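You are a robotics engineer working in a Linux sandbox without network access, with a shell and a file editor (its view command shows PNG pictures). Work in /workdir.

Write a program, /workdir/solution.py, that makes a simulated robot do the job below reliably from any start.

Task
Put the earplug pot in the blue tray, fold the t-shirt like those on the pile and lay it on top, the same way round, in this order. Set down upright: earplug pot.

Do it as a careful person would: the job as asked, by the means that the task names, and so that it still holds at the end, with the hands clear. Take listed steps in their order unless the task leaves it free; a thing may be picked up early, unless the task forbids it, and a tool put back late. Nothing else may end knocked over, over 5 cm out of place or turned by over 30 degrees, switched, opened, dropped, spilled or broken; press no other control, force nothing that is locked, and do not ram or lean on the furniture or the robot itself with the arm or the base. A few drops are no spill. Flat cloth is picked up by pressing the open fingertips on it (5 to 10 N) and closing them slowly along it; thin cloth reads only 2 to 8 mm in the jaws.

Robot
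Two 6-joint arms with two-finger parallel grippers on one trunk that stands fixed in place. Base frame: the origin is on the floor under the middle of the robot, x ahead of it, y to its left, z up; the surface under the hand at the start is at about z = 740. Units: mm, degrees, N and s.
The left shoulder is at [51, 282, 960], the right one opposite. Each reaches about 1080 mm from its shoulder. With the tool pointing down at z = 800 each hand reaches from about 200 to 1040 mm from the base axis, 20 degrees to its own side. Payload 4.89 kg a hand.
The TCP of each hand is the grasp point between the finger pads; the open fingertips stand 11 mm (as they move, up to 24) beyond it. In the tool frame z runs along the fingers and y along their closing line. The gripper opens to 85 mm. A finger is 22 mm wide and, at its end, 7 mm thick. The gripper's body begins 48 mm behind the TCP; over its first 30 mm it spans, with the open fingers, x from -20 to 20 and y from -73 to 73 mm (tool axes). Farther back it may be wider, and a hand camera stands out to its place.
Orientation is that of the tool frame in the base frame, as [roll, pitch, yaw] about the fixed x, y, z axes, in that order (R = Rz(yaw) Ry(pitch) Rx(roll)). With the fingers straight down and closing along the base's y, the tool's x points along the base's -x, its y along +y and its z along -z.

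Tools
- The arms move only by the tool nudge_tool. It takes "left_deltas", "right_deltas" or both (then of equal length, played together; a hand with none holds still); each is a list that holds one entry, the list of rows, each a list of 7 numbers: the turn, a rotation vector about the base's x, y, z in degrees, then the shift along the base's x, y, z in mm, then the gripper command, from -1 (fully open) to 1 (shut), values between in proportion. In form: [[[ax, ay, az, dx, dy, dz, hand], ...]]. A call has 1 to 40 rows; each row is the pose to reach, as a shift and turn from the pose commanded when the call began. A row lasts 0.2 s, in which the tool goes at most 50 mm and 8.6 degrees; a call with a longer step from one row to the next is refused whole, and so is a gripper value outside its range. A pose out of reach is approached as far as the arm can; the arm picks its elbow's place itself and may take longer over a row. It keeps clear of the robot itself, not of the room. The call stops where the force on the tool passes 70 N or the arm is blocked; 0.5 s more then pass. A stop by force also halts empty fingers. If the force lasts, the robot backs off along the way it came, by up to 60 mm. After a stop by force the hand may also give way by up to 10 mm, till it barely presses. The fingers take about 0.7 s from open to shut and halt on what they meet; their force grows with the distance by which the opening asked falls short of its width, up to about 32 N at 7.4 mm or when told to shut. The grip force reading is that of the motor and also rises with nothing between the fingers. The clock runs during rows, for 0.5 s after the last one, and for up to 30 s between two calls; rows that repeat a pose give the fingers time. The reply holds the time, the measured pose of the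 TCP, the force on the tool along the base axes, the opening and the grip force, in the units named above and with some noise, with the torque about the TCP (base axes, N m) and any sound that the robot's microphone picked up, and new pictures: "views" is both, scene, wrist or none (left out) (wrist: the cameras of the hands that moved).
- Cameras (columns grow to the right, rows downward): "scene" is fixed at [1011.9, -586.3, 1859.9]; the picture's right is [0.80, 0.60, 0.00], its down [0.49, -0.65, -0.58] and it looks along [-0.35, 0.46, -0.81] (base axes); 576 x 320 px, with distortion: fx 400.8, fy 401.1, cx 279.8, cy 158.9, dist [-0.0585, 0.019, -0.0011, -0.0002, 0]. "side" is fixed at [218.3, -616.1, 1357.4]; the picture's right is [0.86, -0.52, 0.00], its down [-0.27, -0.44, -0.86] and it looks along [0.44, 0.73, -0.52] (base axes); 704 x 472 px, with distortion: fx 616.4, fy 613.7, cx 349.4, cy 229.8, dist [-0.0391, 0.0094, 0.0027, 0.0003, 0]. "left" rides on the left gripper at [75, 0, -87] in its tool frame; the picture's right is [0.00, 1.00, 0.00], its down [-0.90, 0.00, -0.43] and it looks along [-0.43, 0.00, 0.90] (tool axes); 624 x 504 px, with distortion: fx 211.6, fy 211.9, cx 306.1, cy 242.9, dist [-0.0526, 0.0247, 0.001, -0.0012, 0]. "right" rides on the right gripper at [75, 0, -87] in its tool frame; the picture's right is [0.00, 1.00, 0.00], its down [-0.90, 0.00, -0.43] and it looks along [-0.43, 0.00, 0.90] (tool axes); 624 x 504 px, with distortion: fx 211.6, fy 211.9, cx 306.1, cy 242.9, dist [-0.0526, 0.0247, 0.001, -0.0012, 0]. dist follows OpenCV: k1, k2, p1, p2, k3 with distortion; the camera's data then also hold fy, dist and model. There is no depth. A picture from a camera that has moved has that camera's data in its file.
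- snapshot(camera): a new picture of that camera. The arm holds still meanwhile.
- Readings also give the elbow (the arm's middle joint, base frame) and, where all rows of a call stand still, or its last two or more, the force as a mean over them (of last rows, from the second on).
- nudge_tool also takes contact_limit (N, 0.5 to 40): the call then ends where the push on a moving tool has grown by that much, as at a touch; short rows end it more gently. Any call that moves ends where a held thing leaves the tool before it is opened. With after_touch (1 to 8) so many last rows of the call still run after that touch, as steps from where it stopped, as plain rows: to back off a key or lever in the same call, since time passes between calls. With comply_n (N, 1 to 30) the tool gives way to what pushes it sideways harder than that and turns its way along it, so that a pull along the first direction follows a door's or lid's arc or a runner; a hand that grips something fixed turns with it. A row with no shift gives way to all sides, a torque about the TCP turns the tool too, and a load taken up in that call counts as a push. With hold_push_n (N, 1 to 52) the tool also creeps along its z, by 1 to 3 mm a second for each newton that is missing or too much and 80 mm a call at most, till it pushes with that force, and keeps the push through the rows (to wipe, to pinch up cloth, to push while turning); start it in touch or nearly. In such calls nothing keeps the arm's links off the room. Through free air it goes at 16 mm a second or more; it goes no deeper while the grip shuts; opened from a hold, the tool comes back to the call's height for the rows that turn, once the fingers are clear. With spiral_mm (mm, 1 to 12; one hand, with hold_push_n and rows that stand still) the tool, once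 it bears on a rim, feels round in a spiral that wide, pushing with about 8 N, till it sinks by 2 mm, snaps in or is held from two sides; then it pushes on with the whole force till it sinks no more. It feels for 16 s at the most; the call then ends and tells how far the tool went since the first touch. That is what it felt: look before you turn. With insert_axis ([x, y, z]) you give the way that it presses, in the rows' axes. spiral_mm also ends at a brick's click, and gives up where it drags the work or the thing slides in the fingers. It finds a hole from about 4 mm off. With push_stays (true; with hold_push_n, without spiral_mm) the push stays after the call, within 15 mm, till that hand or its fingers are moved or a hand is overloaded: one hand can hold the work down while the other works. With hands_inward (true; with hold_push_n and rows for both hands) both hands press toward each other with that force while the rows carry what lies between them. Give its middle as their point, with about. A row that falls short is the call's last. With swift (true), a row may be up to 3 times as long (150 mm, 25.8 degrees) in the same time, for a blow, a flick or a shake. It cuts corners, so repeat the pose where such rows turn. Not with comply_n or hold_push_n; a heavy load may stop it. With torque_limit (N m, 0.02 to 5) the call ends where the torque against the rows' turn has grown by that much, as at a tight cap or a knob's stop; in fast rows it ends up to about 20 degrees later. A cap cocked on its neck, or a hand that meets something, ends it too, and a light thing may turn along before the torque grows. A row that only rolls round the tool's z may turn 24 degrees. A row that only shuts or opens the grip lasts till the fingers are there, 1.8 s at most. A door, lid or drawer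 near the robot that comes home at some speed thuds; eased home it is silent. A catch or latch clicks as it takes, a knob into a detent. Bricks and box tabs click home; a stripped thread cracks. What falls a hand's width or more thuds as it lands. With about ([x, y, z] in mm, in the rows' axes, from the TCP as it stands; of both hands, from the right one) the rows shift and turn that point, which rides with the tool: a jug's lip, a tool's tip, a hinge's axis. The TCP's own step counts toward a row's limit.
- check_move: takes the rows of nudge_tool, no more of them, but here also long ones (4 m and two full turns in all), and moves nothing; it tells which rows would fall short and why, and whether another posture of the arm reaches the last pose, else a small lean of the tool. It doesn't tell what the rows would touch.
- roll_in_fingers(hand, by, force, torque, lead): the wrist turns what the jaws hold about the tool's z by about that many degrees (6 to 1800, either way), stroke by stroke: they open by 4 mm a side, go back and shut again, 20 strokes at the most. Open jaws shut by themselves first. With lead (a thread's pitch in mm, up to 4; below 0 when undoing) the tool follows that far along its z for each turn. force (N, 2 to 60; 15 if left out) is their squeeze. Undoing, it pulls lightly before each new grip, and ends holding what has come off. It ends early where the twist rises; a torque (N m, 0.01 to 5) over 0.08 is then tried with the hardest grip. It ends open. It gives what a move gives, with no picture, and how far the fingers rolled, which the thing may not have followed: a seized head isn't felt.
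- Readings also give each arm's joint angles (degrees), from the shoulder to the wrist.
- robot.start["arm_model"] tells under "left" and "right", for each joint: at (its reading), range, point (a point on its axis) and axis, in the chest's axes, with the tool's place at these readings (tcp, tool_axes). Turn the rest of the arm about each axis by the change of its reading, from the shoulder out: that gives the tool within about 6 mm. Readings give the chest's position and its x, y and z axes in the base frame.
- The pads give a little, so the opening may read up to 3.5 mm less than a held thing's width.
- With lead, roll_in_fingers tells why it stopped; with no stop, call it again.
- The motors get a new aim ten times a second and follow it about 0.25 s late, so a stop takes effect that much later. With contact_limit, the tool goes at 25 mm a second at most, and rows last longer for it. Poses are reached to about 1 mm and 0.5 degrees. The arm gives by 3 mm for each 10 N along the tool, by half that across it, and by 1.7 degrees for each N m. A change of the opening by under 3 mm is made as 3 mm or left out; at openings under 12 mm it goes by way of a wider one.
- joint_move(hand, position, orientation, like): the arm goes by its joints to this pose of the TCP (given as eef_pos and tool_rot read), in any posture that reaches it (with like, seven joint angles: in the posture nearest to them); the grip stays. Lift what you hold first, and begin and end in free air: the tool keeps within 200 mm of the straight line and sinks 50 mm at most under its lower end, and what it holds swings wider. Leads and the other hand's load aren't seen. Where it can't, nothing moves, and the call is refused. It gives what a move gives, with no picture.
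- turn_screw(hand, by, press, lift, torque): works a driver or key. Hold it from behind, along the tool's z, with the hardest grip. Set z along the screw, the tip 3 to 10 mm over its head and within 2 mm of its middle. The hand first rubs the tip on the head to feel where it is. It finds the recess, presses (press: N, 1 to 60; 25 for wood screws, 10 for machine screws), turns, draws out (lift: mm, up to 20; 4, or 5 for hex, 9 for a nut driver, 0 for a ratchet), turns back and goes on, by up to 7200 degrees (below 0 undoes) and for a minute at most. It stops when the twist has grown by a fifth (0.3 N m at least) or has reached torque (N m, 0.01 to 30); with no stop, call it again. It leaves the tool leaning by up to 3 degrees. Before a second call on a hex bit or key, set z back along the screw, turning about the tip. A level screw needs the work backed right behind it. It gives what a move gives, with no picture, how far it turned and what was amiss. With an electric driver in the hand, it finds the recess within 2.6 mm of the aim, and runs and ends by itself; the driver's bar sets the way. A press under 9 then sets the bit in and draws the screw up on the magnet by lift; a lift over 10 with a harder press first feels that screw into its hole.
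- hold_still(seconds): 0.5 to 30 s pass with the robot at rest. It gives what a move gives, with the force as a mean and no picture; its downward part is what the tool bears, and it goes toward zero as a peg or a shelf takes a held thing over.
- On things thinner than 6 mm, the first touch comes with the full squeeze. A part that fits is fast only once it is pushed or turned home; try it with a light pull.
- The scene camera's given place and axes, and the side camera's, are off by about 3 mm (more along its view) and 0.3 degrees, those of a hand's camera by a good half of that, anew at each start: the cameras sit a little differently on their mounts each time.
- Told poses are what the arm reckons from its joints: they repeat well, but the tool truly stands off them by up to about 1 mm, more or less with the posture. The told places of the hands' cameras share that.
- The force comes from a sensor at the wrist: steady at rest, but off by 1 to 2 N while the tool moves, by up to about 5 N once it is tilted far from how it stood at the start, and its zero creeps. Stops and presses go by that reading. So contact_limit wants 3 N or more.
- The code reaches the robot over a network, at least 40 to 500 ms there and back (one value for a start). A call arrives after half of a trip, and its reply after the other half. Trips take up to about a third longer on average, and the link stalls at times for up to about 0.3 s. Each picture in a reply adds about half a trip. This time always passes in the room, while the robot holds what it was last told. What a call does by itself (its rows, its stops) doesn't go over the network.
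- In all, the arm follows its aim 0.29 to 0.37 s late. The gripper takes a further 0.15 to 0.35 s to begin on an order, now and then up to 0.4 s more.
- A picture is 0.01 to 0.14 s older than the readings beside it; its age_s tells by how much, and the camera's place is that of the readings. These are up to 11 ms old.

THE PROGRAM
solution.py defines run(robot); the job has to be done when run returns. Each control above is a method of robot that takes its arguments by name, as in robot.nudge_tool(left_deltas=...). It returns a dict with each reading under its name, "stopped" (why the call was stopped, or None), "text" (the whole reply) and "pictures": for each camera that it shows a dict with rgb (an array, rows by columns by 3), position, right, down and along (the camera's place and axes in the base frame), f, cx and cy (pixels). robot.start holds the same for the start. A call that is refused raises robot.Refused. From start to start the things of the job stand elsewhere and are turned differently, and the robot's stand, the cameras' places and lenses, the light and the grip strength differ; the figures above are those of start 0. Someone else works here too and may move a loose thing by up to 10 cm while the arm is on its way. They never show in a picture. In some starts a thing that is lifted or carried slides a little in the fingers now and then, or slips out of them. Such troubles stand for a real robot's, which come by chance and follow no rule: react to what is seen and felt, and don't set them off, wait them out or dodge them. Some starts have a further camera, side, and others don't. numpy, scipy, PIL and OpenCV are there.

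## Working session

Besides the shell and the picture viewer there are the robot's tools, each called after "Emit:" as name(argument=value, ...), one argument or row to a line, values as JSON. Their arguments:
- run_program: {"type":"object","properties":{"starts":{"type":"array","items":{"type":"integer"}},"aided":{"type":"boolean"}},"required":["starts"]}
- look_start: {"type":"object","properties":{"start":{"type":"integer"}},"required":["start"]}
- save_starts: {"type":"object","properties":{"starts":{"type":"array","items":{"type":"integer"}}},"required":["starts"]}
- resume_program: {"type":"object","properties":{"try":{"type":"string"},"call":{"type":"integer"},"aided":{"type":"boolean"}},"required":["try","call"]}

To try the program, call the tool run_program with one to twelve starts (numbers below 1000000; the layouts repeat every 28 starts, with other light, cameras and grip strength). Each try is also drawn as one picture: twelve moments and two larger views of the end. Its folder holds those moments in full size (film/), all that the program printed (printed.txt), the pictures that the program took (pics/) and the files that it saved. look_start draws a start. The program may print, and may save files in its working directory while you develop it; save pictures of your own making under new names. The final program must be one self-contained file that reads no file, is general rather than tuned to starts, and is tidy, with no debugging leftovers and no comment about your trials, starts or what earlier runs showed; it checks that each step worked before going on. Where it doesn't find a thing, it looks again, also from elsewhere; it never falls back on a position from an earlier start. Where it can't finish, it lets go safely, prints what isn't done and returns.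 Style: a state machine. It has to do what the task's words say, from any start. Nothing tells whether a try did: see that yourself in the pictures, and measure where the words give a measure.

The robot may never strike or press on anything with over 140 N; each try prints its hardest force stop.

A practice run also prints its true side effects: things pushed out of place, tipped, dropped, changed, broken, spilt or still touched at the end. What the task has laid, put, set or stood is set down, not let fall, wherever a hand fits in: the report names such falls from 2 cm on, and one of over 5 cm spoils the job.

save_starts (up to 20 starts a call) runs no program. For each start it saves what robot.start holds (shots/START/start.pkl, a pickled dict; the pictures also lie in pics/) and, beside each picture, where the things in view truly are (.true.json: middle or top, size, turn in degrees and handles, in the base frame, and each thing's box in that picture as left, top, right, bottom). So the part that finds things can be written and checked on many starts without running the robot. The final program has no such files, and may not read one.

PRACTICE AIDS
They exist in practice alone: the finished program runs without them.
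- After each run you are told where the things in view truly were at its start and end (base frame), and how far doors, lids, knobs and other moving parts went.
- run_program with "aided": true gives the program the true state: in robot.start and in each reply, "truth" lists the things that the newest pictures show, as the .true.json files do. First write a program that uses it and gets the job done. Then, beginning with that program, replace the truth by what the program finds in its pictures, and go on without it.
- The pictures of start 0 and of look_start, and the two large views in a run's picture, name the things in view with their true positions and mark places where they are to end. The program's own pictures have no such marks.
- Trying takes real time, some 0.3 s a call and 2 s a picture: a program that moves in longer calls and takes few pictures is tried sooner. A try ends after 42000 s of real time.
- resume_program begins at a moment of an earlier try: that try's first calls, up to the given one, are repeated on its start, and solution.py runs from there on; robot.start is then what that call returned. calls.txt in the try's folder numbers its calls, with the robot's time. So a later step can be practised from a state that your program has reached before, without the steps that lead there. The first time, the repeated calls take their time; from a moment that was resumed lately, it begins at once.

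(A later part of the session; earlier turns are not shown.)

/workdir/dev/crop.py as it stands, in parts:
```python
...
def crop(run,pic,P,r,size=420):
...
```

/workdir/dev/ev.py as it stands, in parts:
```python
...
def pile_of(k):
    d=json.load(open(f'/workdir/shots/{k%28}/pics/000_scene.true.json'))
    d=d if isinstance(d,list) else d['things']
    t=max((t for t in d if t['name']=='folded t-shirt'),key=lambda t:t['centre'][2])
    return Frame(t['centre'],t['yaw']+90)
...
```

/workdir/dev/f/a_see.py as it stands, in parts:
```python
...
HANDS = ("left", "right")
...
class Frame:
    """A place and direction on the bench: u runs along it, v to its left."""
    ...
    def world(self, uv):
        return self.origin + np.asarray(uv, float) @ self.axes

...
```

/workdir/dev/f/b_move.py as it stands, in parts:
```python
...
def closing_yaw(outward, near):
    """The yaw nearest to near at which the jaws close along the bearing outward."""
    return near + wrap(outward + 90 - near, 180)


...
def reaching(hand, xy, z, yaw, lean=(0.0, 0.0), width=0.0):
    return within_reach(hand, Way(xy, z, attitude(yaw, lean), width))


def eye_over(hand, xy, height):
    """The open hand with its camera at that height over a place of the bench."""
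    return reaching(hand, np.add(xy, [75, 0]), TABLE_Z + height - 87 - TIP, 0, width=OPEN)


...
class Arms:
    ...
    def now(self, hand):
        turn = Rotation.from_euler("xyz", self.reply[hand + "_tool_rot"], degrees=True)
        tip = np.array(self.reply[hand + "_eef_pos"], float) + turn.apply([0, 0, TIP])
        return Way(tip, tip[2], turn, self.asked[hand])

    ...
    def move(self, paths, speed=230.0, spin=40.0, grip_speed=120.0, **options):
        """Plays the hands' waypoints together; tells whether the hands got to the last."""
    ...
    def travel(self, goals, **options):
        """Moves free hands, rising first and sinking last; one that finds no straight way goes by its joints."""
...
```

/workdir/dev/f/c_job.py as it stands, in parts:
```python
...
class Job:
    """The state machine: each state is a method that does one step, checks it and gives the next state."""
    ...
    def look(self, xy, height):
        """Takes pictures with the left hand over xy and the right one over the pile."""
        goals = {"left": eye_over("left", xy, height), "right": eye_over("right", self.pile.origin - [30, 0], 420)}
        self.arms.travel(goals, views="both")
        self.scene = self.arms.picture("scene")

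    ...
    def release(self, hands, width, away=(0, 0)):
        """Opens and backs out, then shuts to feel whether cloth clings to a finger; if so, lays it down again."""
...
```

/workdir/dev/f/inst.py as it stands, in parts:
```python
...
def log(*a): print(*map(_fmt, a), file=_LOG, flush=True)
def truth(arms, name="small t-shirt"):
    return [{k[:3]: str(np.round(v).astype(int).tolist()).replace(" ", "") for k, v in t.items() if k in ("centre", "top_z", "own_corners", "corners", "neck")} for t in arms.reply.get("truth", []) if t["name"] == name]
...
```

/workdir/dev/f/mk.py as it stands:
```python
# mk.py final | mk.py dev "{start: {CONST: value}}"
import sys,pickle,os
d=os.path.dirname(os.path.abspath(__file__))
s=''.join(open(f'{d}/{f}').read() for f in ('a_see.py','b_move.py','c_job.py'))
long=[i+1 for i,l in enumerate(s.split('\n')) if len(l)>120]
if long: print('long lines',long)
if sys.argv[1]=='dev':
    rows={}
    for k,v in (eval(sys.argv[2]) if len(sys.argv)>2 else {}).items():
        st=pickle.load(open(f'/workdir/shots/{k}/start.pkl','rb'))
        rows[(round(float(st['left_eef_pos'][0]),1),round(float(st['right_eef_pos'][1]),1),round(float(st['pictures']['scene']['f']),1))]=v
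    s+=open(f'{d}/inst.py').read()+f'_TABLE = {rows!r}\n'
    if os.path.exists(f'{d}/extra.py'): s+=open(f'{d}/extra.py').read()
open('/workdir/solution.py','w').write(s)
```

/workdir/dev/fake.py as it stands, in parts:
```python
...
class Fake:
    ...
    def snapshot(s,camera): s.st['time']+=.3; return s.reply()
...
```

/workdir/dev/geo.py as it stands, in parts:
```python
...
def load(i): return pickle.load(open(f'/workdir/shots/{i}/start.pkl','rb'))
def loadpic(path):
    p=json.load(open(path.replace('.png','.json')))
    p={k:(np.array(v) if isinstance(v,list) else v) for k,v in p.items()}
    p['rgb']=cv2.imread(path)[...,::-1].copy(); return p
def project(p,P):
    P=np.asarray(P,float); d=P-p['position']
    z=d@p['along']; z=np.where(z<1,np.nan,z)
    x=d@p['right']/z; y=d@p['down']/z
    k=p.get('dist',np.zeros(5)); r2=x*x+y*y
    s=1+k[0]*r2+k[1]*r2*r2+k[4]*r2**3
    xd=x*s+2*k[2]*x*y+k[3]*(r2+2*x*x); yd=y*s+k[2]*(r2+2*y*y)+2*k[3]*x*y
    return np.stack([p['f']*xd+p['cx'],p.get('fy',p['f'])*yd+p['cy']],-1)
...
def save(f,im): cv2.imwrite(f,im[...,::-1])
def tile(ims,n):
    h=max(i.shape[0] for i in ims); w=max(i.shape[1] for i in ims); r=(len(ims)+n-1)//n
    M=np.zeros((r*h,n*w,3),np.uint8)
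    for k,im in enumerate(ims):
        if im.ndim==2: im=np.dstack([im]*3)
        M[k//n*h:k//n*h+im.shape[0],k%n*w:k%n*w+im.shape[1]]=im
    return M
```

View /workdir/runs/018_start95/film.png

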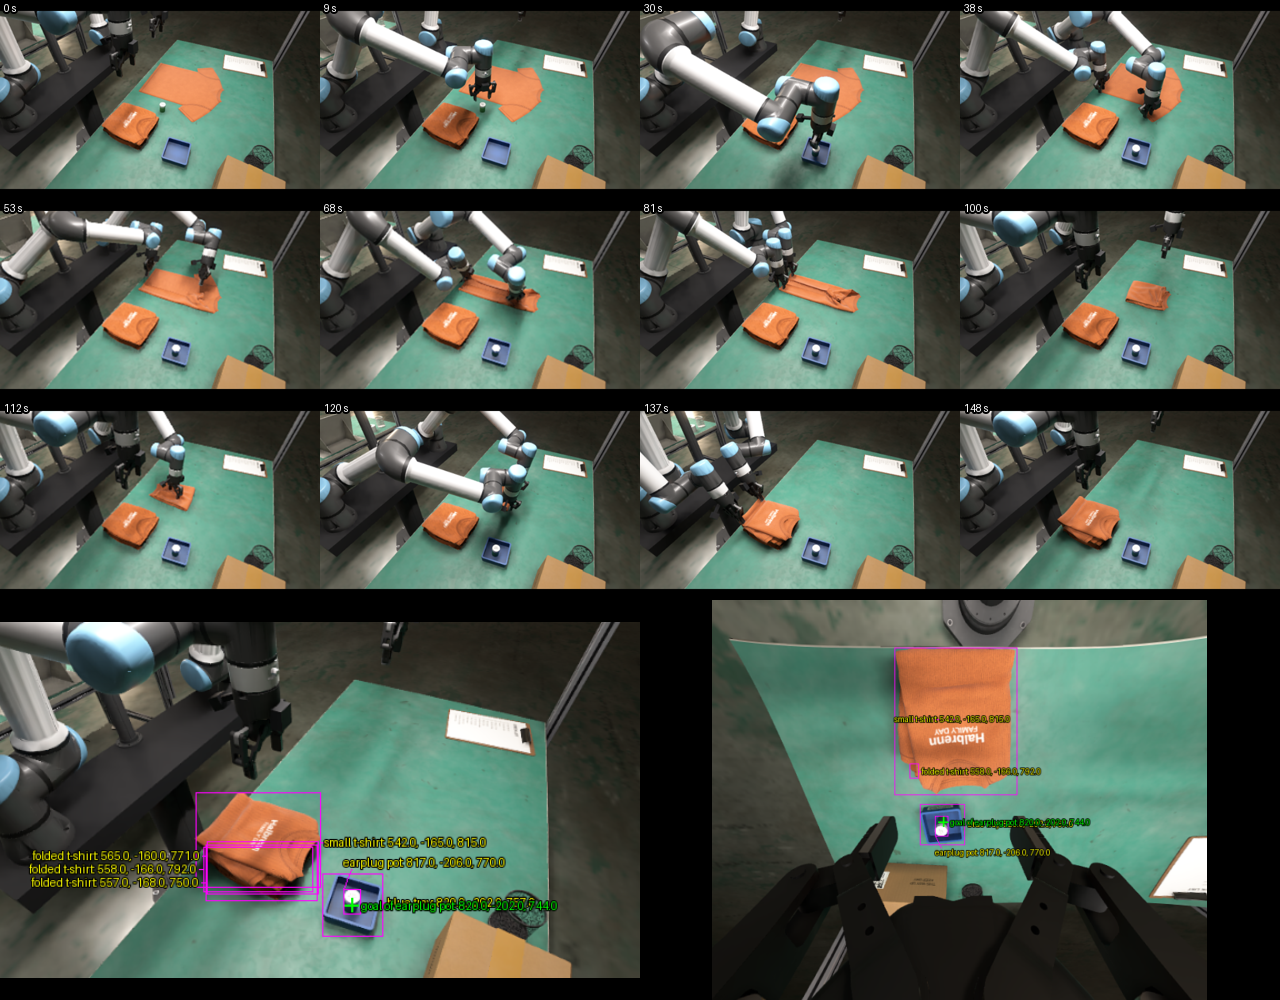

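```bash
cd /workdir/dev; cat > c95.py <<'E'
import cv2,glob,numpy as np,sys
d='/workdir/runs/018_start95/pics/'
ims=[]
for n in ('020_left','026_left','034_left','039_right'):
    im=cv2.imread(d+n+'.png'); ims.append(cv2.resize(im[40:360,120:500],None,fx=1.7,fy=1.7,interpolation=cv2.INTER_CUBIC))
print(sorted(glob.glob(d+'*.png'))[-14:])
cv2.imwrite('o2.png',np.vstack([np.hstack(ims[:2]),np.hstack(ims[2:])]))
E
python c95.py
```

```text
['/workdir/runs/018_start95/pics/034_scene.png', '/workdir/runs/018_start95/pics/039_left.png', '/workdir/runs/018_start95/pics/039_right.png', '/workdir/runs/018_start95/pics/039_scene.png', '/workdir/runs/018_start95/pics/040_scene.png', '/workdir/runs/018_start95/pics/042_scene.png', '/workdir/runs/018_start95/pics/043_left.png', '/workdir/runs/018_start95/pics/043_right.png', '/workdir/runs/018_start95/pics/043_scene.png', '/workdir/runs/018_start95/pics/044_scene.png', '/workdir/runs/018_start95/pics/046_left.png', '/workdir/runs/018_start95/pics/046_right.png', '/workdir/runs/018_start95/pics/046_scene.png', '/workdir/runs/018_start95/pics/047_side.png']
```

View /workdir/dev/o2.png

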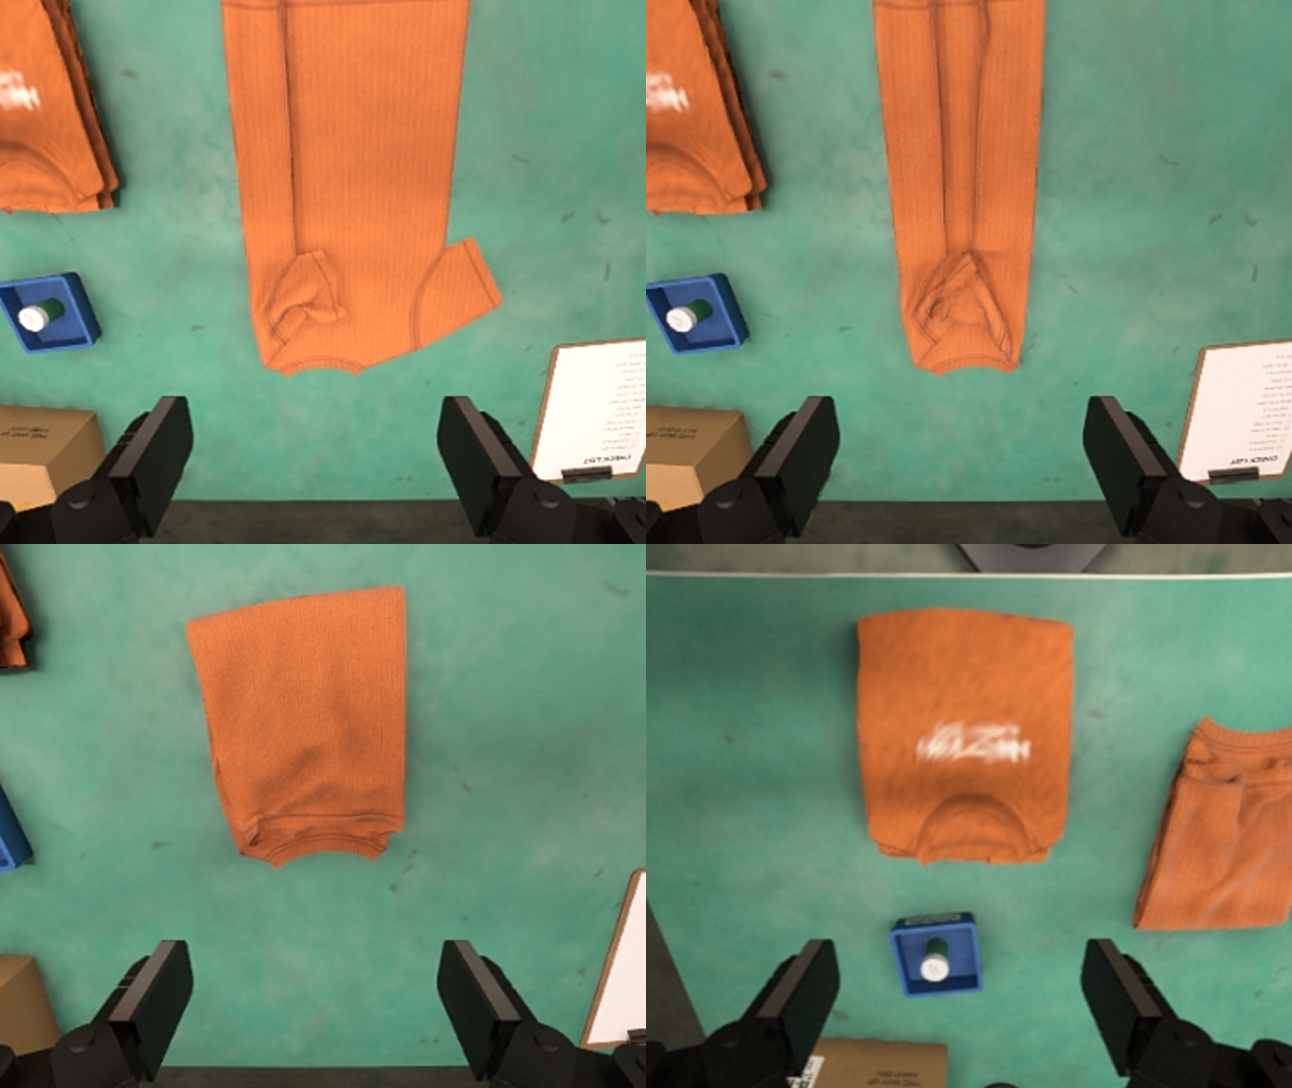

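View /workdir/dev/o.png

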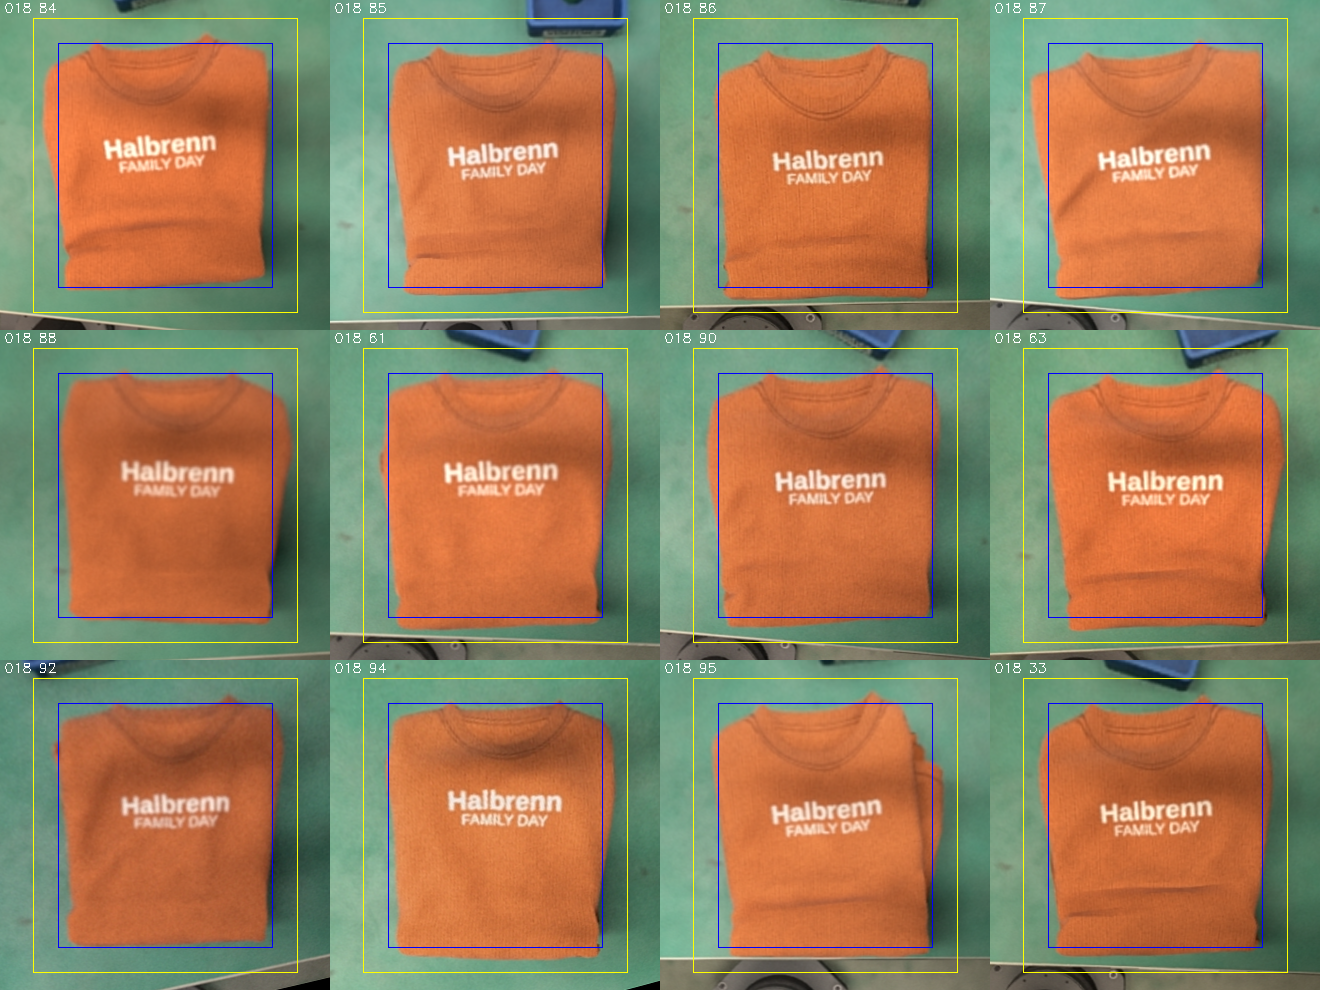

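```bash
cd /workdir/runs; for d in 017_* 018_*; do echo "$d $(grep -h '^side 1' $d/log.txt | grep -o '{-1.*)} {r' | tail -1 | cut -c1-70) $(grep -h 'fold_side/pinch' $d/log.txt | awk 'NR%2==0' | grep -o 'w[0-9.]* g[0-9.]*' | tr '\n' ' ')"; done; ls 018_start*/pics/*side.png | grep -v 000_
```

```text
017_start33 {-1: (98.7, 101.7, 103.3), 1: (96.7, 97.4, 95.6)} {r w3.6 g6.2 w4.0 g7.8 w4.4 g9.7 w3.6 g33.8 
017_start40 {-1: (97.3, 101.4, 104.0), 1: (94.8, 96.9, 96.3)} {r w2.1 g39.5 w3.9 g13.2 w3.7 g39.9 w3.9 g13.4 
017_start56 {-1: (99.2, 104.4, 109.5), 1: (95.0, 92.6, 90.2)} {r w2.4 g41.1 w4.1 g12.3 w3.6 g41.1 w3.6 g40.7 
017_start57 {-1: (100.5, 104.1, 107.4), 1: (93.1, 93.0, 92.8)} {r w3.1 g8.5 w4.4 g8.1 w4.4 g11.0 w3.1 g39.6 
017_start58 {-1: (102.1, 104.4, 104.8), 1: (94.4, 93.0, 92.6)} {r w2.0 g15.3 w3.5 g18.7 w4.0 g9.6 w4.0 g15.6 
017_start59 {-1: (98.1, 103.4, 108.3), 1: (94.7, 93.2, 92.7)} {r w2.7 g21.9 w3.6 g8.1 w4.5 g15.0 w3.9 g21.6 
017_start60 {-1: (102.0, 108.5, 107.7), 1: (95.1, 94.0, 93.5)} {r w3.6 g12.6 w2.4 g41.2 w3.6 g40.6 w3.6 g39.9 
017_start62 {-1: (99.2, 102.1, 103.2), 1: (94.3, 95.2, 97.7)} {r w2.3 g18.3 w3.6 g23.5 w2.1 g21.6 w3.1 g39.8 
017_start64 {-1: (98.4, 101.3, 102.7), 1: (95.8, 95.9, 95.3)} {r w2.4 g8.3 w4.4 g7.7 w4.8 g3.6 w3.6 g9.4 
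017_start65 {-1: (96.0, 101.0, 106.1), 1: (97.8, 96.8, 95.0)} {r w2.3 g7.2 w4.4 g8.0 w3.6 g30.8 w4.4 g9.1 
017_start66 {-1: (97.5, 100.0, 102.9), 1: (97.8, 96.7, 93.5)} {r w2.2 g9.3 w4.4 g12.8 w3.7 g36.6 w3.0 g26.0 
017_start69 {-1: (101.1, 102.2, 100.0), 1: (97.0, 98.8, 98.6)} {r w3.6 g9.9 w2.9 g13.0 w4.1 g8.1 w4.8 g7.6 
018_start33 {-1: (99.5, 102.2, 104.2), 1: (99.1, 97.8, 94.6)} {r w2.8 g9.2 w3.2 g34.0 w4.0 g13.0 w3.2 g11.3 
018_start61 {-1: (100.8, 104.3, 106.6), 1: (99.1, 97.1, 93.4)} {r w3.1 g10.5 w3.1 g35.5 w3.7 g12.8 w3.1 g13.1 
018_start63 {-1: (101.1, 103.0, 103.6), 1: (96.3, 95.5, 94.5)} {r w2.5 g5.6 w3.5 g24.6 w3.2 g24.8 w3.2 g24.6 
018_start84 {-1: (100.8, 105.5, 109.4), 1: (93.2, 93.1, 92.4)} {r w3.2 g9.7 w4.4 g5.0 w3.9 g12.3 w3.9 g6.4 
018_start85 {-1: (99.9, 103.5, 105.7), 1: (95.5, 94.3, 95.6)} {r w2.1 g36.5 w3.7 g36.7 w4.4 g10.5 w3.7 g36.9 
018_start86 {-1: (107.4, 108.2, 106.0), 1: (91.6, 93.0, 92.5)} {r w2.9 g12.9 w2.9 g6.3 w3.6 g29.4 w3.6 g29.6 
018_start87 {-1: (100.0, 103.0, 105.9), 1: (95.4, 96.9, 99.6)} {r w4.3 g11.3 w4.1 g11.4 w2.7 g40.5 w4.9 g8.1 
018_start88 {-1: (98.9, 103.3, 106.1), 1: (99.6, 100.3, 99.0)} {r w1.9 g22.4 w3.0 g19.0 w3.0 g13.8 w2.7 g27.6 
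018_start90 {-1: (98.0, 105.0, 111.8), 1: (97.5, 96.1, 93.9)} {r w1.9 g13.7 w4.0 g24.7 w3.6 g35.9 w4.0 g24.7 
018_start92 {-1: (99.7, 104.1, 108.5), 1: (96.7, 95.4, 94.0)} {r w3.1 g8.6 w4.5 g11.2 w3.5 g43.0 w3.1 g43.3 
018_start94 {-1: (103.1, 104.4, 104.4), 1: (95.5, 97.9, 98.3)} {r w2.7 g12.9 w2.7 g4.5 w2.7 g6.0 w3.0 g10.7 
018_start95 {-1: (97.4, 101.3, 104.6), 1: (96.8, 93.2, 86.5)} {r w3.2 g7.1 w4.0 g15.2 w3.6 g23.6 w4.0 g14.5 
018_start33/pics/040_side.png
018_start61/pics/046_side.png
018_start63/pics/044_side.png
018_start84/pics/046_side.png
018_start85/pics/046_side.png
018_start86/pics/043_side.png
018_start87/pics/048_side.png
018_start88/pics/047_side.png
018_start90/pics/048_side.png
018_start92/pics/048_side.png
018_start94/pics/044_side.png
018_start95/pics/047_side.png
```

```bash
cd /workdir/dev; cat obl.py | head -40; cat hs.py | head -30; cat top.py | head -30
```

```text
import sys,glob
from geo import *
import ev,crop
ims=[]
for k in map(int,sys.argv[3:]):
    P=ev.pile_of(k); run=f'{sys.argv[2]}_start{k}'
    fs=sorted(glob.glob(f'/workdir/runs/{run}/pics/*_side.png'))
    f=fs[-1] if len(fs)>1 else sorted(glob.glob(f'/workdir/runs/{run}/pics/*_scene.png'))[-1]
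    ims.append(crop.crop(run,f.split('/')[-1][:-4],[*P.origin,800],200,440))
save(sys.argv[1],tile(ims,3))
import sys,numpy as np,re,ev
run=sys.argv[1]; A=[]
for k in map(int,sys.argv[2:]):
    L=open(f'/workdir/runs/{run}_start{k}/log.txt').read().split('\n'); P=ev.pile_of(k)
    H=[l for l in L if l.startswith('hanging')]; f=next(l for l in L if l.startswith('final')); pk=[l for l in L if l.startswith('pack')][-1]
    own=[ev.arr(l,'own') for l in [pk]+H+[f]]
    hem=[np.linalg.norm((o[0]-o[1])[:2]) for o in own]
    t=[float(re.search(r't=(\S+)',l).group(1)) for l in L if 'lift_pack/' in l or 'lay_pack/carry' in l]
    print(k,'hem gap',np.round(hem).astype(int).tolist(),'t',np.diff(t).round(1).tolist()[1:]); A.append(hem)
if len({len(a) for a in A})==1: print(np.mean(A,0).round())
# usage: top.py out.png ncols  run:pic[:z] ...   (rectified view round the biggest cloth patch right under the camera)
import sys
from geo import *
import vis
def top(run,pic,z=748,half=(290,200),res=1.0,at=None):
    p=loadpic(f'/workdir/runs/{run}/pics/{pic}.png')
    if at is None:
        o=vis.nearest_outline(p,z,p['position'][:2]+[50,0]); c=(o.max(0)+o.min(0))/2
    else: c=np.array(at)
    c=np.round(c)
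    im=grid(ortho(p,z,c[0]-half[0],c[0]+half[0],c[1]-half[1],c[1]+half[1],res),c[0]+half[0],c[1]+half[1],res)
    cv2.putText(im,f'{run} {pic}',(30,im.shape[0]-6),0,.45,(255,255,255),1)
    return im
if __name__=='__main__':
    ims=[]
    for a in sys.argv[3:]:
        a=a.split(':'); ims.append(top(a[0],a[1],*map(float,a[2:3])))
    save(sys.argv[1],tile(ims,int(sys.argv[2])))
```

```bash
cd /workdir/dev; python obl.py o.png 018 84 85 86 63 33 88 94 95 87
```

```text
(no output)
```

View /workdir/dev/o.png

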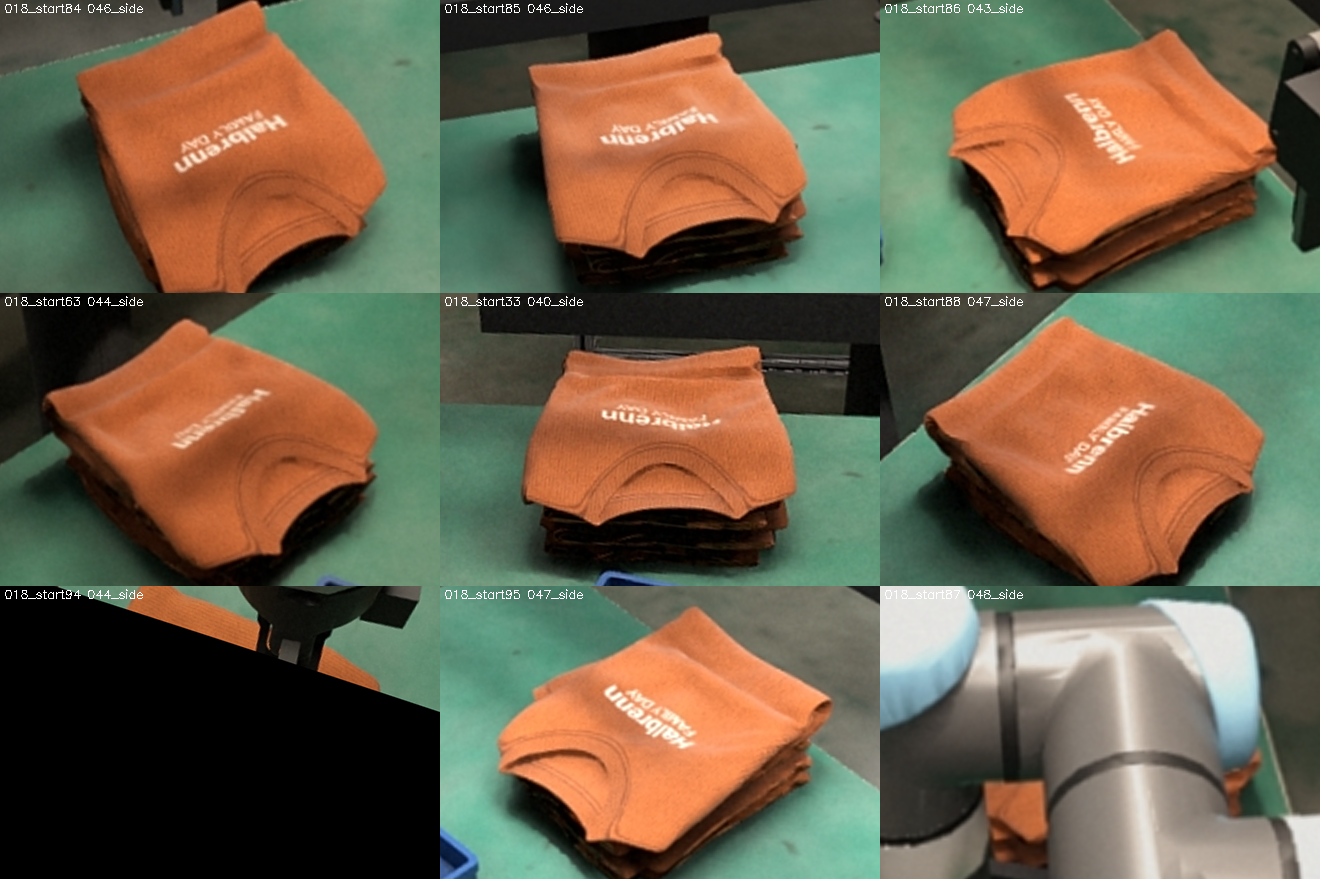

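```bash
cd /workdir/runs; sed -n '/== lift_pack/,$p' 018_start85/log.txt | cut -c1-330; tail -12 018_start85/calls.txt; cat /workdir/dev/geo.py | head -70; cat /workdir/dev/crop.py; nproc
```

```text
== lift_pack
pile [479.6, -117.7] -0.07 (235.9, 208.1) 798.0 True
  t=105.6 (3029) lift_pack/pinch: l [761,249,752] d[0,-1,0] s645 F[-0.3,0.2,-0.4] w49.9 g0.1 | r [752,95,752] d[0,1,0] s748 F[0.7,-0.2,0.8] w50.8 g0.4  
  t=109.6 (3308) lift_pack/pinch: l [738,250,749] d[0,0,-3] s622 F[1.7,-1.0,6.3] w8.5 g36.3 | r [729,97,748] d[-1,1,-4] s730 F[1.8,0.4,5.9] w7.6 g15.9  
  t=112.4 (3502) lift_pack/carry: l [624,257,976] d[-2,0,-3] s586 F[-0.1,-0.6,-0.8] w8.1 g33.7 | r [618,101,976] d[0,0,-3] s696 F[0.2,0.2,0.2] w7.1 g13.7  
hanging ({cen: [612,184,887], cor: [[629,273,994],[571,286,801],[552,113,792],[623,82,993]], top: 1000, own: [[599,239,791],[597,136,774],[598,230,846],[624,158,826]], nec: [613,189,753]})
== lay_pack
  t=117.0 (3781) lay_pack/carry: l [618,-37,1044] d[0,0,0] s702 F[0.2,-1.3,-1.0] w8.1 g34.4 | r [617,-199,1045] d[-1,0,0] s598 F[0.1,1.9,-0.4] w7.1 g14.1  
hanging ({cen: [611,-119,954], cor: [[620,-20,1063],[575,-9,866],[567,-212,852],[623,-226,856]], top: 1068, own: [[606,-57,858],[602,-189,838],[597,-85,890],[627,-151,903]], nec: [622,-115,824]})
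  t=121.4 (3997) lay_pack/carry: l [387,-36,823] d[0,0,1] s397 F[0.3,-1.6,-0.3] w7.6 g33.2 | r [386,-198,823] d[0,0,1] s196 F[0.9,1.6,0.3] w7.1 g13.6  
hanging ({cen: [471,-118,816], cor: [[592,-228,807],[586,-17,814],[380,-20,833],[380,-216,835]], top: 845, own: [[558,-56,811],[573,-195,805],[539,-89,812],[524,-149,819]], nec: [598,-112,803]})
  t=127.2 (4107) lay_pack/release: l [340,-37,872] d[0,0,0] s392 F[-0.1,-0.4,-1.2] w0.0 g27.4 | r [340,-199,872] d[0,-1,0] s190 F[0.4,0.3,-0.5] w0.0 g27.0  
== check_pile
  t=131.0 (4120) check_pile/look: l [681,367,1109] d[0,0,0] s657 F[0.0,-0.2,-0.9] w85.1 g0.1 | r [525,-117,1049] d[0,0,0] s564 F[0.0,0.1,-0.5] w85.1 g0.1  
final [[6.0, 11.0], [6.0, 2.4]] [9.4, -0.8] 2.8 True ({cen: [471,-118,815], cor: [[593,-228,807],[587,-18,812],[364,-23,832],[366,-214,830]], top: 839, own: [[559,-56,810],[574,-195,804],[540,-89,812],[525,-149,818]], nec: [598,-112,804]})
full ({name: small t-shirt, centre: (471.0, -118.0, 815.0), corners: ((593.0, -228.0, 807.0), (587.0, -18.0, 812.0), (364.0, -23.0, 832.0), (366.0, -214.0, 830.0)), top_z: 839.0, own_corners: ((559.0, -56.0, 810.0), (574.0, -195.0, 804.0), (540.0, -89.0, 812.0), (525.0, -149.0, 818.0)), lies_open: 0.29, neck: (598.0, -112.0, 804
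== seek_pot
found [697.6, -209.3] None [698.4, -209.5] 0.00
28 86.8 s nudge_tool
29 91.9 s nudge_tool
30 98.8 s nudge_tool
31 101.8 s nudge_tool
32 105.6 s nudge_tool
33 109.6 s nudge_tool
34 112.4 s nudge_tool
35 117.0 s nudge_tool
36 121.4 s nudge_tool
37 127.2 s nudge_tool
38 131.0 s nudge_tool
39 131.3 s snapshot
import pickle,sys,numpy as np,cv2,json
def load(i): return pickle.load(open(f'/workdir/shots/{i}/start.pkl','rb'))
def loadpic(path):
    p=json.load(open(path.replace('.png','.json')))
    p={k:(np.array(v) if isinstance(v,list) else v) for k,v in p.items()}
    p['rgb']=cv2.imread(path)[...,::-1].copy(); return p
def project(p,P):
    P=np.asarray(P,float); d=P-p['position']
    z=d@p['along']; z=np.where(z<1,np.nan,z)
    x=d@p['right']/z; y=d@p['down']/z
    k=p.get('dist',np.zeros(5)); r2=x*x+y*y
    s=1+k[0]*r2+k[1]*r2*r2+k[4]*r2**3
    xd=x*s+2*k[2]*x*y+k[3]*(r2+2*x*x); yd=y*s+k[2]*(r2+2*y*y)+2*k[3]*x*y
    return np.stack([p['f']*xd+p['cx'],p.get('fy',p['f'])*yd+p['cy']],-1)
def ortho(p,z,x0,x1,y0,y1,res=1.0,interp=cv2.INTER_CUBIC):
    # rows: x from x1 (top) to x0 ; cols: y from y1 (left) to y0
    xs=np.arange(x1,x0,-res); ys=np.arange(y1,y0,-res)
    X,Y=np.meshgrid(xs,ys,indexing='ij')
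    uv=np.nan_to_num(project(p,np.stack([X,Y,np.full_like(X,z)],-1)),nan=-10).astype(np.float32)
    return cv2.remap(p['rgb'],uv[...,0],uv[...,1],interp)
def grid(im,x1,y1,res,step=50):
    im=im.copy(); h,w=im.shape[:2]
    for x in range(int(x1//step*step),int(x1-h*res),-step):
        r=int(round((x1-x)/res)); ov=im.copy(); cv2.line(ov,(0,r),(w,r),(255,255,255),1); im=cv2.addWeighted(ov,.25,im,.75,0); cv2.putText(im,str(x),(0,r-2),0,.35,(255,255,0),1)
    for y in range(int(y1//step*step),int(y1-w*res),-step):
        c=int(round((y1-y)/res)); ov=im.copy(); cv2.line(ov,(c,0),(c,h),(255,255,255),1); im=cv2.addWeighted(ov,.25,im,.75,0); cv2.putText(im,str(y),(c+1,10),0,.35,(255,255,0),1)
    return im
def save(f,im): cv2.imwrite(f,im[...,::-1])
def tile(ims,n):
    h=max(i.shape[0] for i in ims); w=max(i.shape[1] for i in ims); r=(len(ims)+n-1)//n
    M=np.zeros((r*h,n*w,3),np.uint8)
    for k,im in enumerate(ims):
        if im.ndim==2: im=np.dstack([im]*3)
        M[k//n*h:k//n*h+im.shape[0],k%n*w:k%n*w+im.shape[1]]=im
    return M
import sys
from geo import *
def crop(run,pic,P,r,size=420):
    p=loadpic(f'/workdir/runs/{run}/pics/{pic}.png')
    # virtual camera looking straight at P, upright
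    e=p['position']; a=np.array(P,float)-e; d=np.linalg.norm(a); a/=d
    rt=np.cross(a,[0,0,1.]); rt/=np.linalg.norm(rt); dn=np.cross(a,rt)
    g=np.linspace(-r,r,size); X,Y=np.meshgrid(g,g[size//6:-size//6])
    uv=np.nan_to_num(project(p,np.array(P)+X[...,None]*rt+Y[...,None]*dn),nan=-10).astype(np.float32)
    im=cv2.remap(p['rgb'],uv[...,0],uv[...,1],cv2.INTER_CUBIC)
    cv2.putText(im,f'{run} {pic}',(4,12),0,.4,(255,255,255),1); return im
2
```

```bash
cd /workdir/dev/f; cat > extra.py <<'E'

def _see(j, tag):
    j.look(np.array([606., 367]), 480); j.arms.robot.snapshot(camera="side")
    log(tag, truth(j.arms))
def run(robot):
    j = Job(robot); a = j.arms
    j.pile, j.pile_size, j.pile_top = Frame((479.6, -117.7), -0.07), (235.9, 208.1), 798.0
    a.asked = {h: 0.0 for h in HANDS}
    pile = j.pile
    j.release(HANDS, 40, -pile.axes[0] * 25)
    _see(j, "released")
    def at(hand, u, v, z, w=16):
        yaw = closing_yaw(pile.yaw, -90 if hand == "left" else 90)
        return reaching(hand, pile.world((u, v if hand == "left" else -v)), j.pile_top + z, yaw, (0, 0), w)
    for u, v in ((-100, 78), (-100, 50)):
        a.travel({h: at(h, u, v, 60) for h in HANDS})
        a.move({h: [at(h, u, v, 38)] for h in HANDS})
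        a.move({h: [a.now(h)] * 9 for h in HANDS}, hold_push_n=5, views="scene")
        a.move({h: [at(h, u, v, 80)] for h in HANDS}, speed=100)
        _see(j, "patted")
E
python mk.py dev
```

```text
(no output)
```

Emit:
resume_program(
  try="018_start85",
  call=36,
  aided=true,
)

```text
start 85: the program ran to its end; ended at 157 s after 15 calls; force stops 0; side effects: none; picture: runs/019_start85/film.png
truly, at the start (base frame, mm): earplug pot middle [820.0, -6.0, 766.0], turned -150.0 degrees; tray top [698.0, -205.0, 744.0], turned -90.0 degrees; small t-shirt middle [680.0, 362.0, 742.0], its own corners (two of the hem, then the upper outer ends) [[417.0, 185.0, 742.0], [424.0, 549.0, 742.0], [813.0, 633.0, 743.0], [801.0, 85.0, 742.0]], the middle of its top edge [904.0, 357.0, 742.0], 100% lying open; folded t-shirt middle [482.0, -114.0, 792.0], turned -91.0 degrees; folded t-shirt middle [487.0, -108.0, 771.0], turned -90.0 degrees; folded t-shirt middle [480.0, -117.0, 750.0], turned -92.0 degrees; blue tray middle [698.0, -205.0, 757.0], turned -90.0 degrees
truly, at the end (base frame, mm): earplug pot middle [699.0, -207.0, 770.0], turned -149.0 degrees; tray top [698.0, -205.0, 744.0], turned -90.0 degrees; small t-shirt middle [471.0, -118.0, 815.0], its own corners (two of the hem, then the upper outer ends) [[559.0, -56.0, 810.0], [574.0, -195.0, 804.0], [540.0, -89.0, 812.0], [525.0, -149.0, 818.0]], the middle of its top edge [598.0, -112.0, 804.0], 29% lying open; folded t-shirt middle [482.0, -114.0, 792.0], turned -91.0 degrees; folded t-shirt middle [487.0, -108.0, 771.0], turned -90.0 degrees; folded t-shirt middle [480.0, -117.0, 750.0], turned -92.0 degrees; blue tray middle [698.0, -205.0, 757.0], turned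 -90.0 degrees
```

```bash
cd /workdir/runs/019_start85; cut -c1-260 log.txt; ls pics | grep png | tail -30; cd /workdir/dev; cat > pat.py <<'E'
import sys,glob
from geo import *
import ev,crop
run=sys.argv[1]; k=int(run.split('start')[1]); P=ev.pile_of(k)
fs=[f for f in sorted(glob.glob(f'/workdir/runs/{run}/pics/*_side.png')) if '000_' not in f][-4:]
rs=[f for f in sorted(glob.glob(f'/workdir/runs/{run}/pics/*_right.png')) if abs(json.load(open(f.replace('.png','.json')))['position'][2]-1160)<8][-len(fs):]
ims=[crop.crop(run,f.split('/')[-1][:-4],[*P.origin,810],180,430) for f in fs]
def top(f):
    p=loadpic(f); g=np.arange(-165,165,1.0); U,V=np.meshgrid(-g,-g,indexing='ij')
    xy=P.world(np.stack([U,V],-1)); uv=np.nan_to_num(project(p,np.dstack([xy,np.full(U.shape,818)])),nan=-10).astype(np.float32)
    im=cv2.remap(p['rgb'],uv[...,0],uv[...,1],cv2.INTER_CUBIC)
    cv2.rectangle(im,(165-107,165-122),(165+107,165+122),(0,0,255),1); return im
save('o.png',tile(ims+[top(f) for f in rs],len(fs)))
E
python pat.py 019_start85
```

```text
  t=127.2 (1826) release: l [340,-36,872] d[0,0,0] s392 F[0.0,-0.3,-0.7] w0.0 g27.2 | r [340,-198,872] d[0,0,0] s190 F[0.4,0.1,-0.5] w0.0 g27.2  
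      true earplug pot (699, -207, 770, 0)
      true folded t-shirt (482, -114, 792, 0)
      true blue tray (698, -205, 757, 0)
  t=131.0 (1837) look: l [681,367,1109] d[0,0,0] s656 F[0.1,-0.6,-0.3] w85.1 g0.2 | r [525,-118,1049] d[0,-1,0] s564 F[0.0,0.3,-0.3] w84.9 g0.1  
released ({cen: [471,-118,815], cor: [[593,-228,807],[587,-18,812],[364,-23,832],[366,-214,829]], top: 839, own: [[559,-56,810],[574,-195,804],[540,-89,812],[525,-149,818]], nec: [598,-112,804]})
  t=135.1 (1847) : l [379,-41,858] d[0,-1,0] s473 F[-0.1,-0.3,0.1] w15.6 g0.0 | r [379,-196,858] d[0,-1,0] s313 F[0.4,0.6,0.2] w15.6 g0.1  
  t=136.1 (1855) : l [380,-39,836] d[1,0,0] s466 F[0.2,-0.2,0.3] w16.1 g0.0 | r [380,-195,836] d[0,1,0] s302 F[0.2,0.3,-0.2] w15.6 g0.1  
  t=138.6 (1904) : l [380,-39,820] d[0,0,-16] s468 F[0.0,0.1,0.6] w16.1 g0.3 | r [380,-195,822] d[0,0,-13] s302 F[0.3,0.2,0.2] w15.6 g0.1 FAIL 
  t=140.0 (1930) : l [379,-39,878] d[0,0,0] s480 F[-0.3,0.0,-0.7] w15.6 g0.0 | r [379,-195,878] d[0,0,0] s324 F[0.2,0.3,-0.5] w15.6 g0.0  
  t=143.8 (1939) look: l [681,367,1109] d[0,0,0] s656 F[-0.7,-0.5,0.0] w85.1 g0.1 | r [525,-117,1049] d[0,0,0] s564 F[0.1,0.2,-0.4] w85.1 g0.0  
patted ({cen: [471,-118,815], cor: [[593,-228,807],[587,-18,812],[360,-22,826],[362,-212,814]], top: 834, own: [[559,-56,810],[574,-195,804],[540,-89,812],[525,-149,818]], nec: [598,-112,804]})
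  t=147.9 (1947) : l [379,-67,857] d[-1,1,-1] s495 F[3.4,9.2,0.2] w15.6 g0.2 | r [378,-169,857] d[-1,-2,-1] s328 F[-3.7,-8.7,-0.4] w15.6 g0.1  
  t=148.9 (1949) : l [381,-67,836] d[1,1,0] s489 F[4.4,13.8,0.5] w15.6 g0.1 | r [379,-169,836] d[0,-1,0] s318 F[-3.6,-13.9,-0.2] w15.6 g0.0  
  t=151.4 (1991) : l [380,-66,822] d[0,0,-15] s485 F[3.8,12.3,-0.8] w15.6 g0.0 | r [380,-169,821] d[0,0,-15] s313 F[-3.8,-12.1,1.5] w15.6 g0.1 FAIL 
  t=152.9 (2013) : l [381,-68,873] d[1,-1,-5] s502 F[4.9,20.4,6.7] w15.6 g0.0 | r [378,-170,874] d[-1,-2,-4] s339 F[-5.2,-20.0,-8.1] w15.6 g0.1   left hand out of reach, approached as far as the arm can: row 3 (row 3: the arm would meet the other arm; short by
  t=156.6 (2022) look: l [678,365,1106] d[-3,-2,-3] s656 F[0.0,-0.3,-0.2] w85.1 g0.0 | r [526,-112,1053] d[1,5,4] s564 F[0.2,0.3,-0.6] w85.1 g0.2  
patted ({cen: [471,-118,815], cor: [[593,-228,807],[588,-18,812],[359,-22,825],[362,-212,814]], top: 834, own: [[559,-56,810],[574,-195,804],[540,-89,812],[525,-149,818]], nec: [598,-112,804]})
053_scene.png
055_left.png
055_right.png
055_scene.png
056_side.png
059_scene.png
061_left.png
061_right.png
061_scene.png
062_side.png
065_scene.png
067_left.png
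067_right.png
067_scene.png
068_side.png
```

View /workdir/dev/o.png

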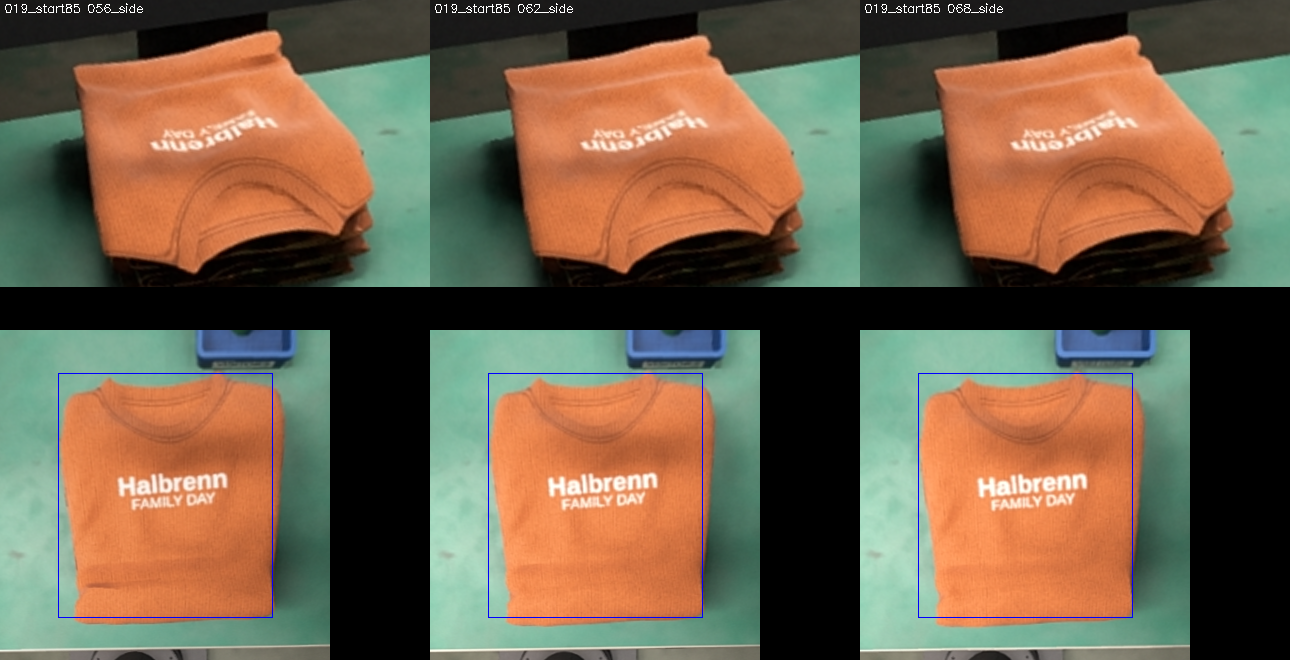

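```bash
cd /workdir/dev/f; python - <<'E'
s=open('extra.py').read()
i=s.index('    for u, v in')
s=s[:i].replace('    _see(j, "released")\n','')+'''    for u, w in ((-98, 24), (-45, 40)):
        a.travel({h: at(h, u, 78, 55, w) for h in HANDS})
        a.move({h: [at(h, u, 78, 4, w)] for h in HANDS}, speed=25, contact_limit=4, views="scene")
        a.move({h: [at(h, u, 78, 80, w)] for h in HANDS}, speed=100)
        _see(j, "patted")
    w = lambda z: reaching("left", pile.world((15, 0)), j.pile_top + z, pile.yaw, (0, 0), 60)
    a.travel({"right": eye_over("right", (600, -500), 420)})
    a.travel({"left": w(60)})
    a.move({"left": [w(0)]}, speed=25, contact_limit=4, views="scene")
    a.move({"left": [w(80)]}, speed=100)
    a.travel({"left": eye_over("left", (606, 367), 480)})
    _see(j, "patted")
'''
open('extra.py','w').write(s)
E
python mk.py dev
```

```text
(no output)
```

Emit:
resume_program(
  try="018_start85",
  call=36,
  aided=true,
)

```text
start 85: the program ran to its end; ended at 169 s after 18 calls; force stops 0; side effects: none; picture: runs/020_start85/film.png
truly, at the start (base frame, mm): earplug pot middle [820.0, -6.0, 766.0], turned -150.0 degrees; tray top [698.0, -205.0, 744.0], turned -90.0 degrees; small t-shirt middle [680.0, 362.0, 742.0], its own corners (two of the hem, then the upper outer ends) [[417.0, 185.0, 742.0], [424.0, 549.0, 742.0], [813.0, 633.0, 743.0], [801.0, 85.0, 742.0]], the middle of its top edge [904.0, 357.0, 742.0], 100% lying open; folded t-shirt middle [482.0, -114.0, 792.0], turned -91.0 degrees; folded t-shirt middle [487.0, -108.0, 771.0], turned -90.0 degrees; folded t-shirt middle [480.0, -117.0, 750.0], turned -92.0 degrees; blue tray middle [698.0, -205.0, 757.0], turned -90.0 degrees
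truly, at the end (base frame, mm): earplug pot middle [699.0, -207.0, 770.0], turned -149.0 degrees; tray top [698.0, -205.0, 744.0], turned -90.0 degrees; small t-shirt middle [470.0, -118.0, 814.0], its own corners (two of the hem, then the upper outer ends) [[560.0, -57.0, 810.0], [573.0, -196.0, 804.0], [540.0, -89.0, 811.0], [525.0, -150.0, 814.0]], the middle of its top edge [597.0, -113.0, 804.0], 29% lying open; folded t-shirt middle [482.0, -114.0, 792.0], turned -91.0 degrees; folded t-shirt middle [487.0, -108.0, 771.0], turned -90.0 degrees; folded t-shirt middle [480.0, -117.0, 750.0], turned -92.0 degrees; blue tray middle [698.0, -205.0, 757.0], turned -90.0 degrees
```

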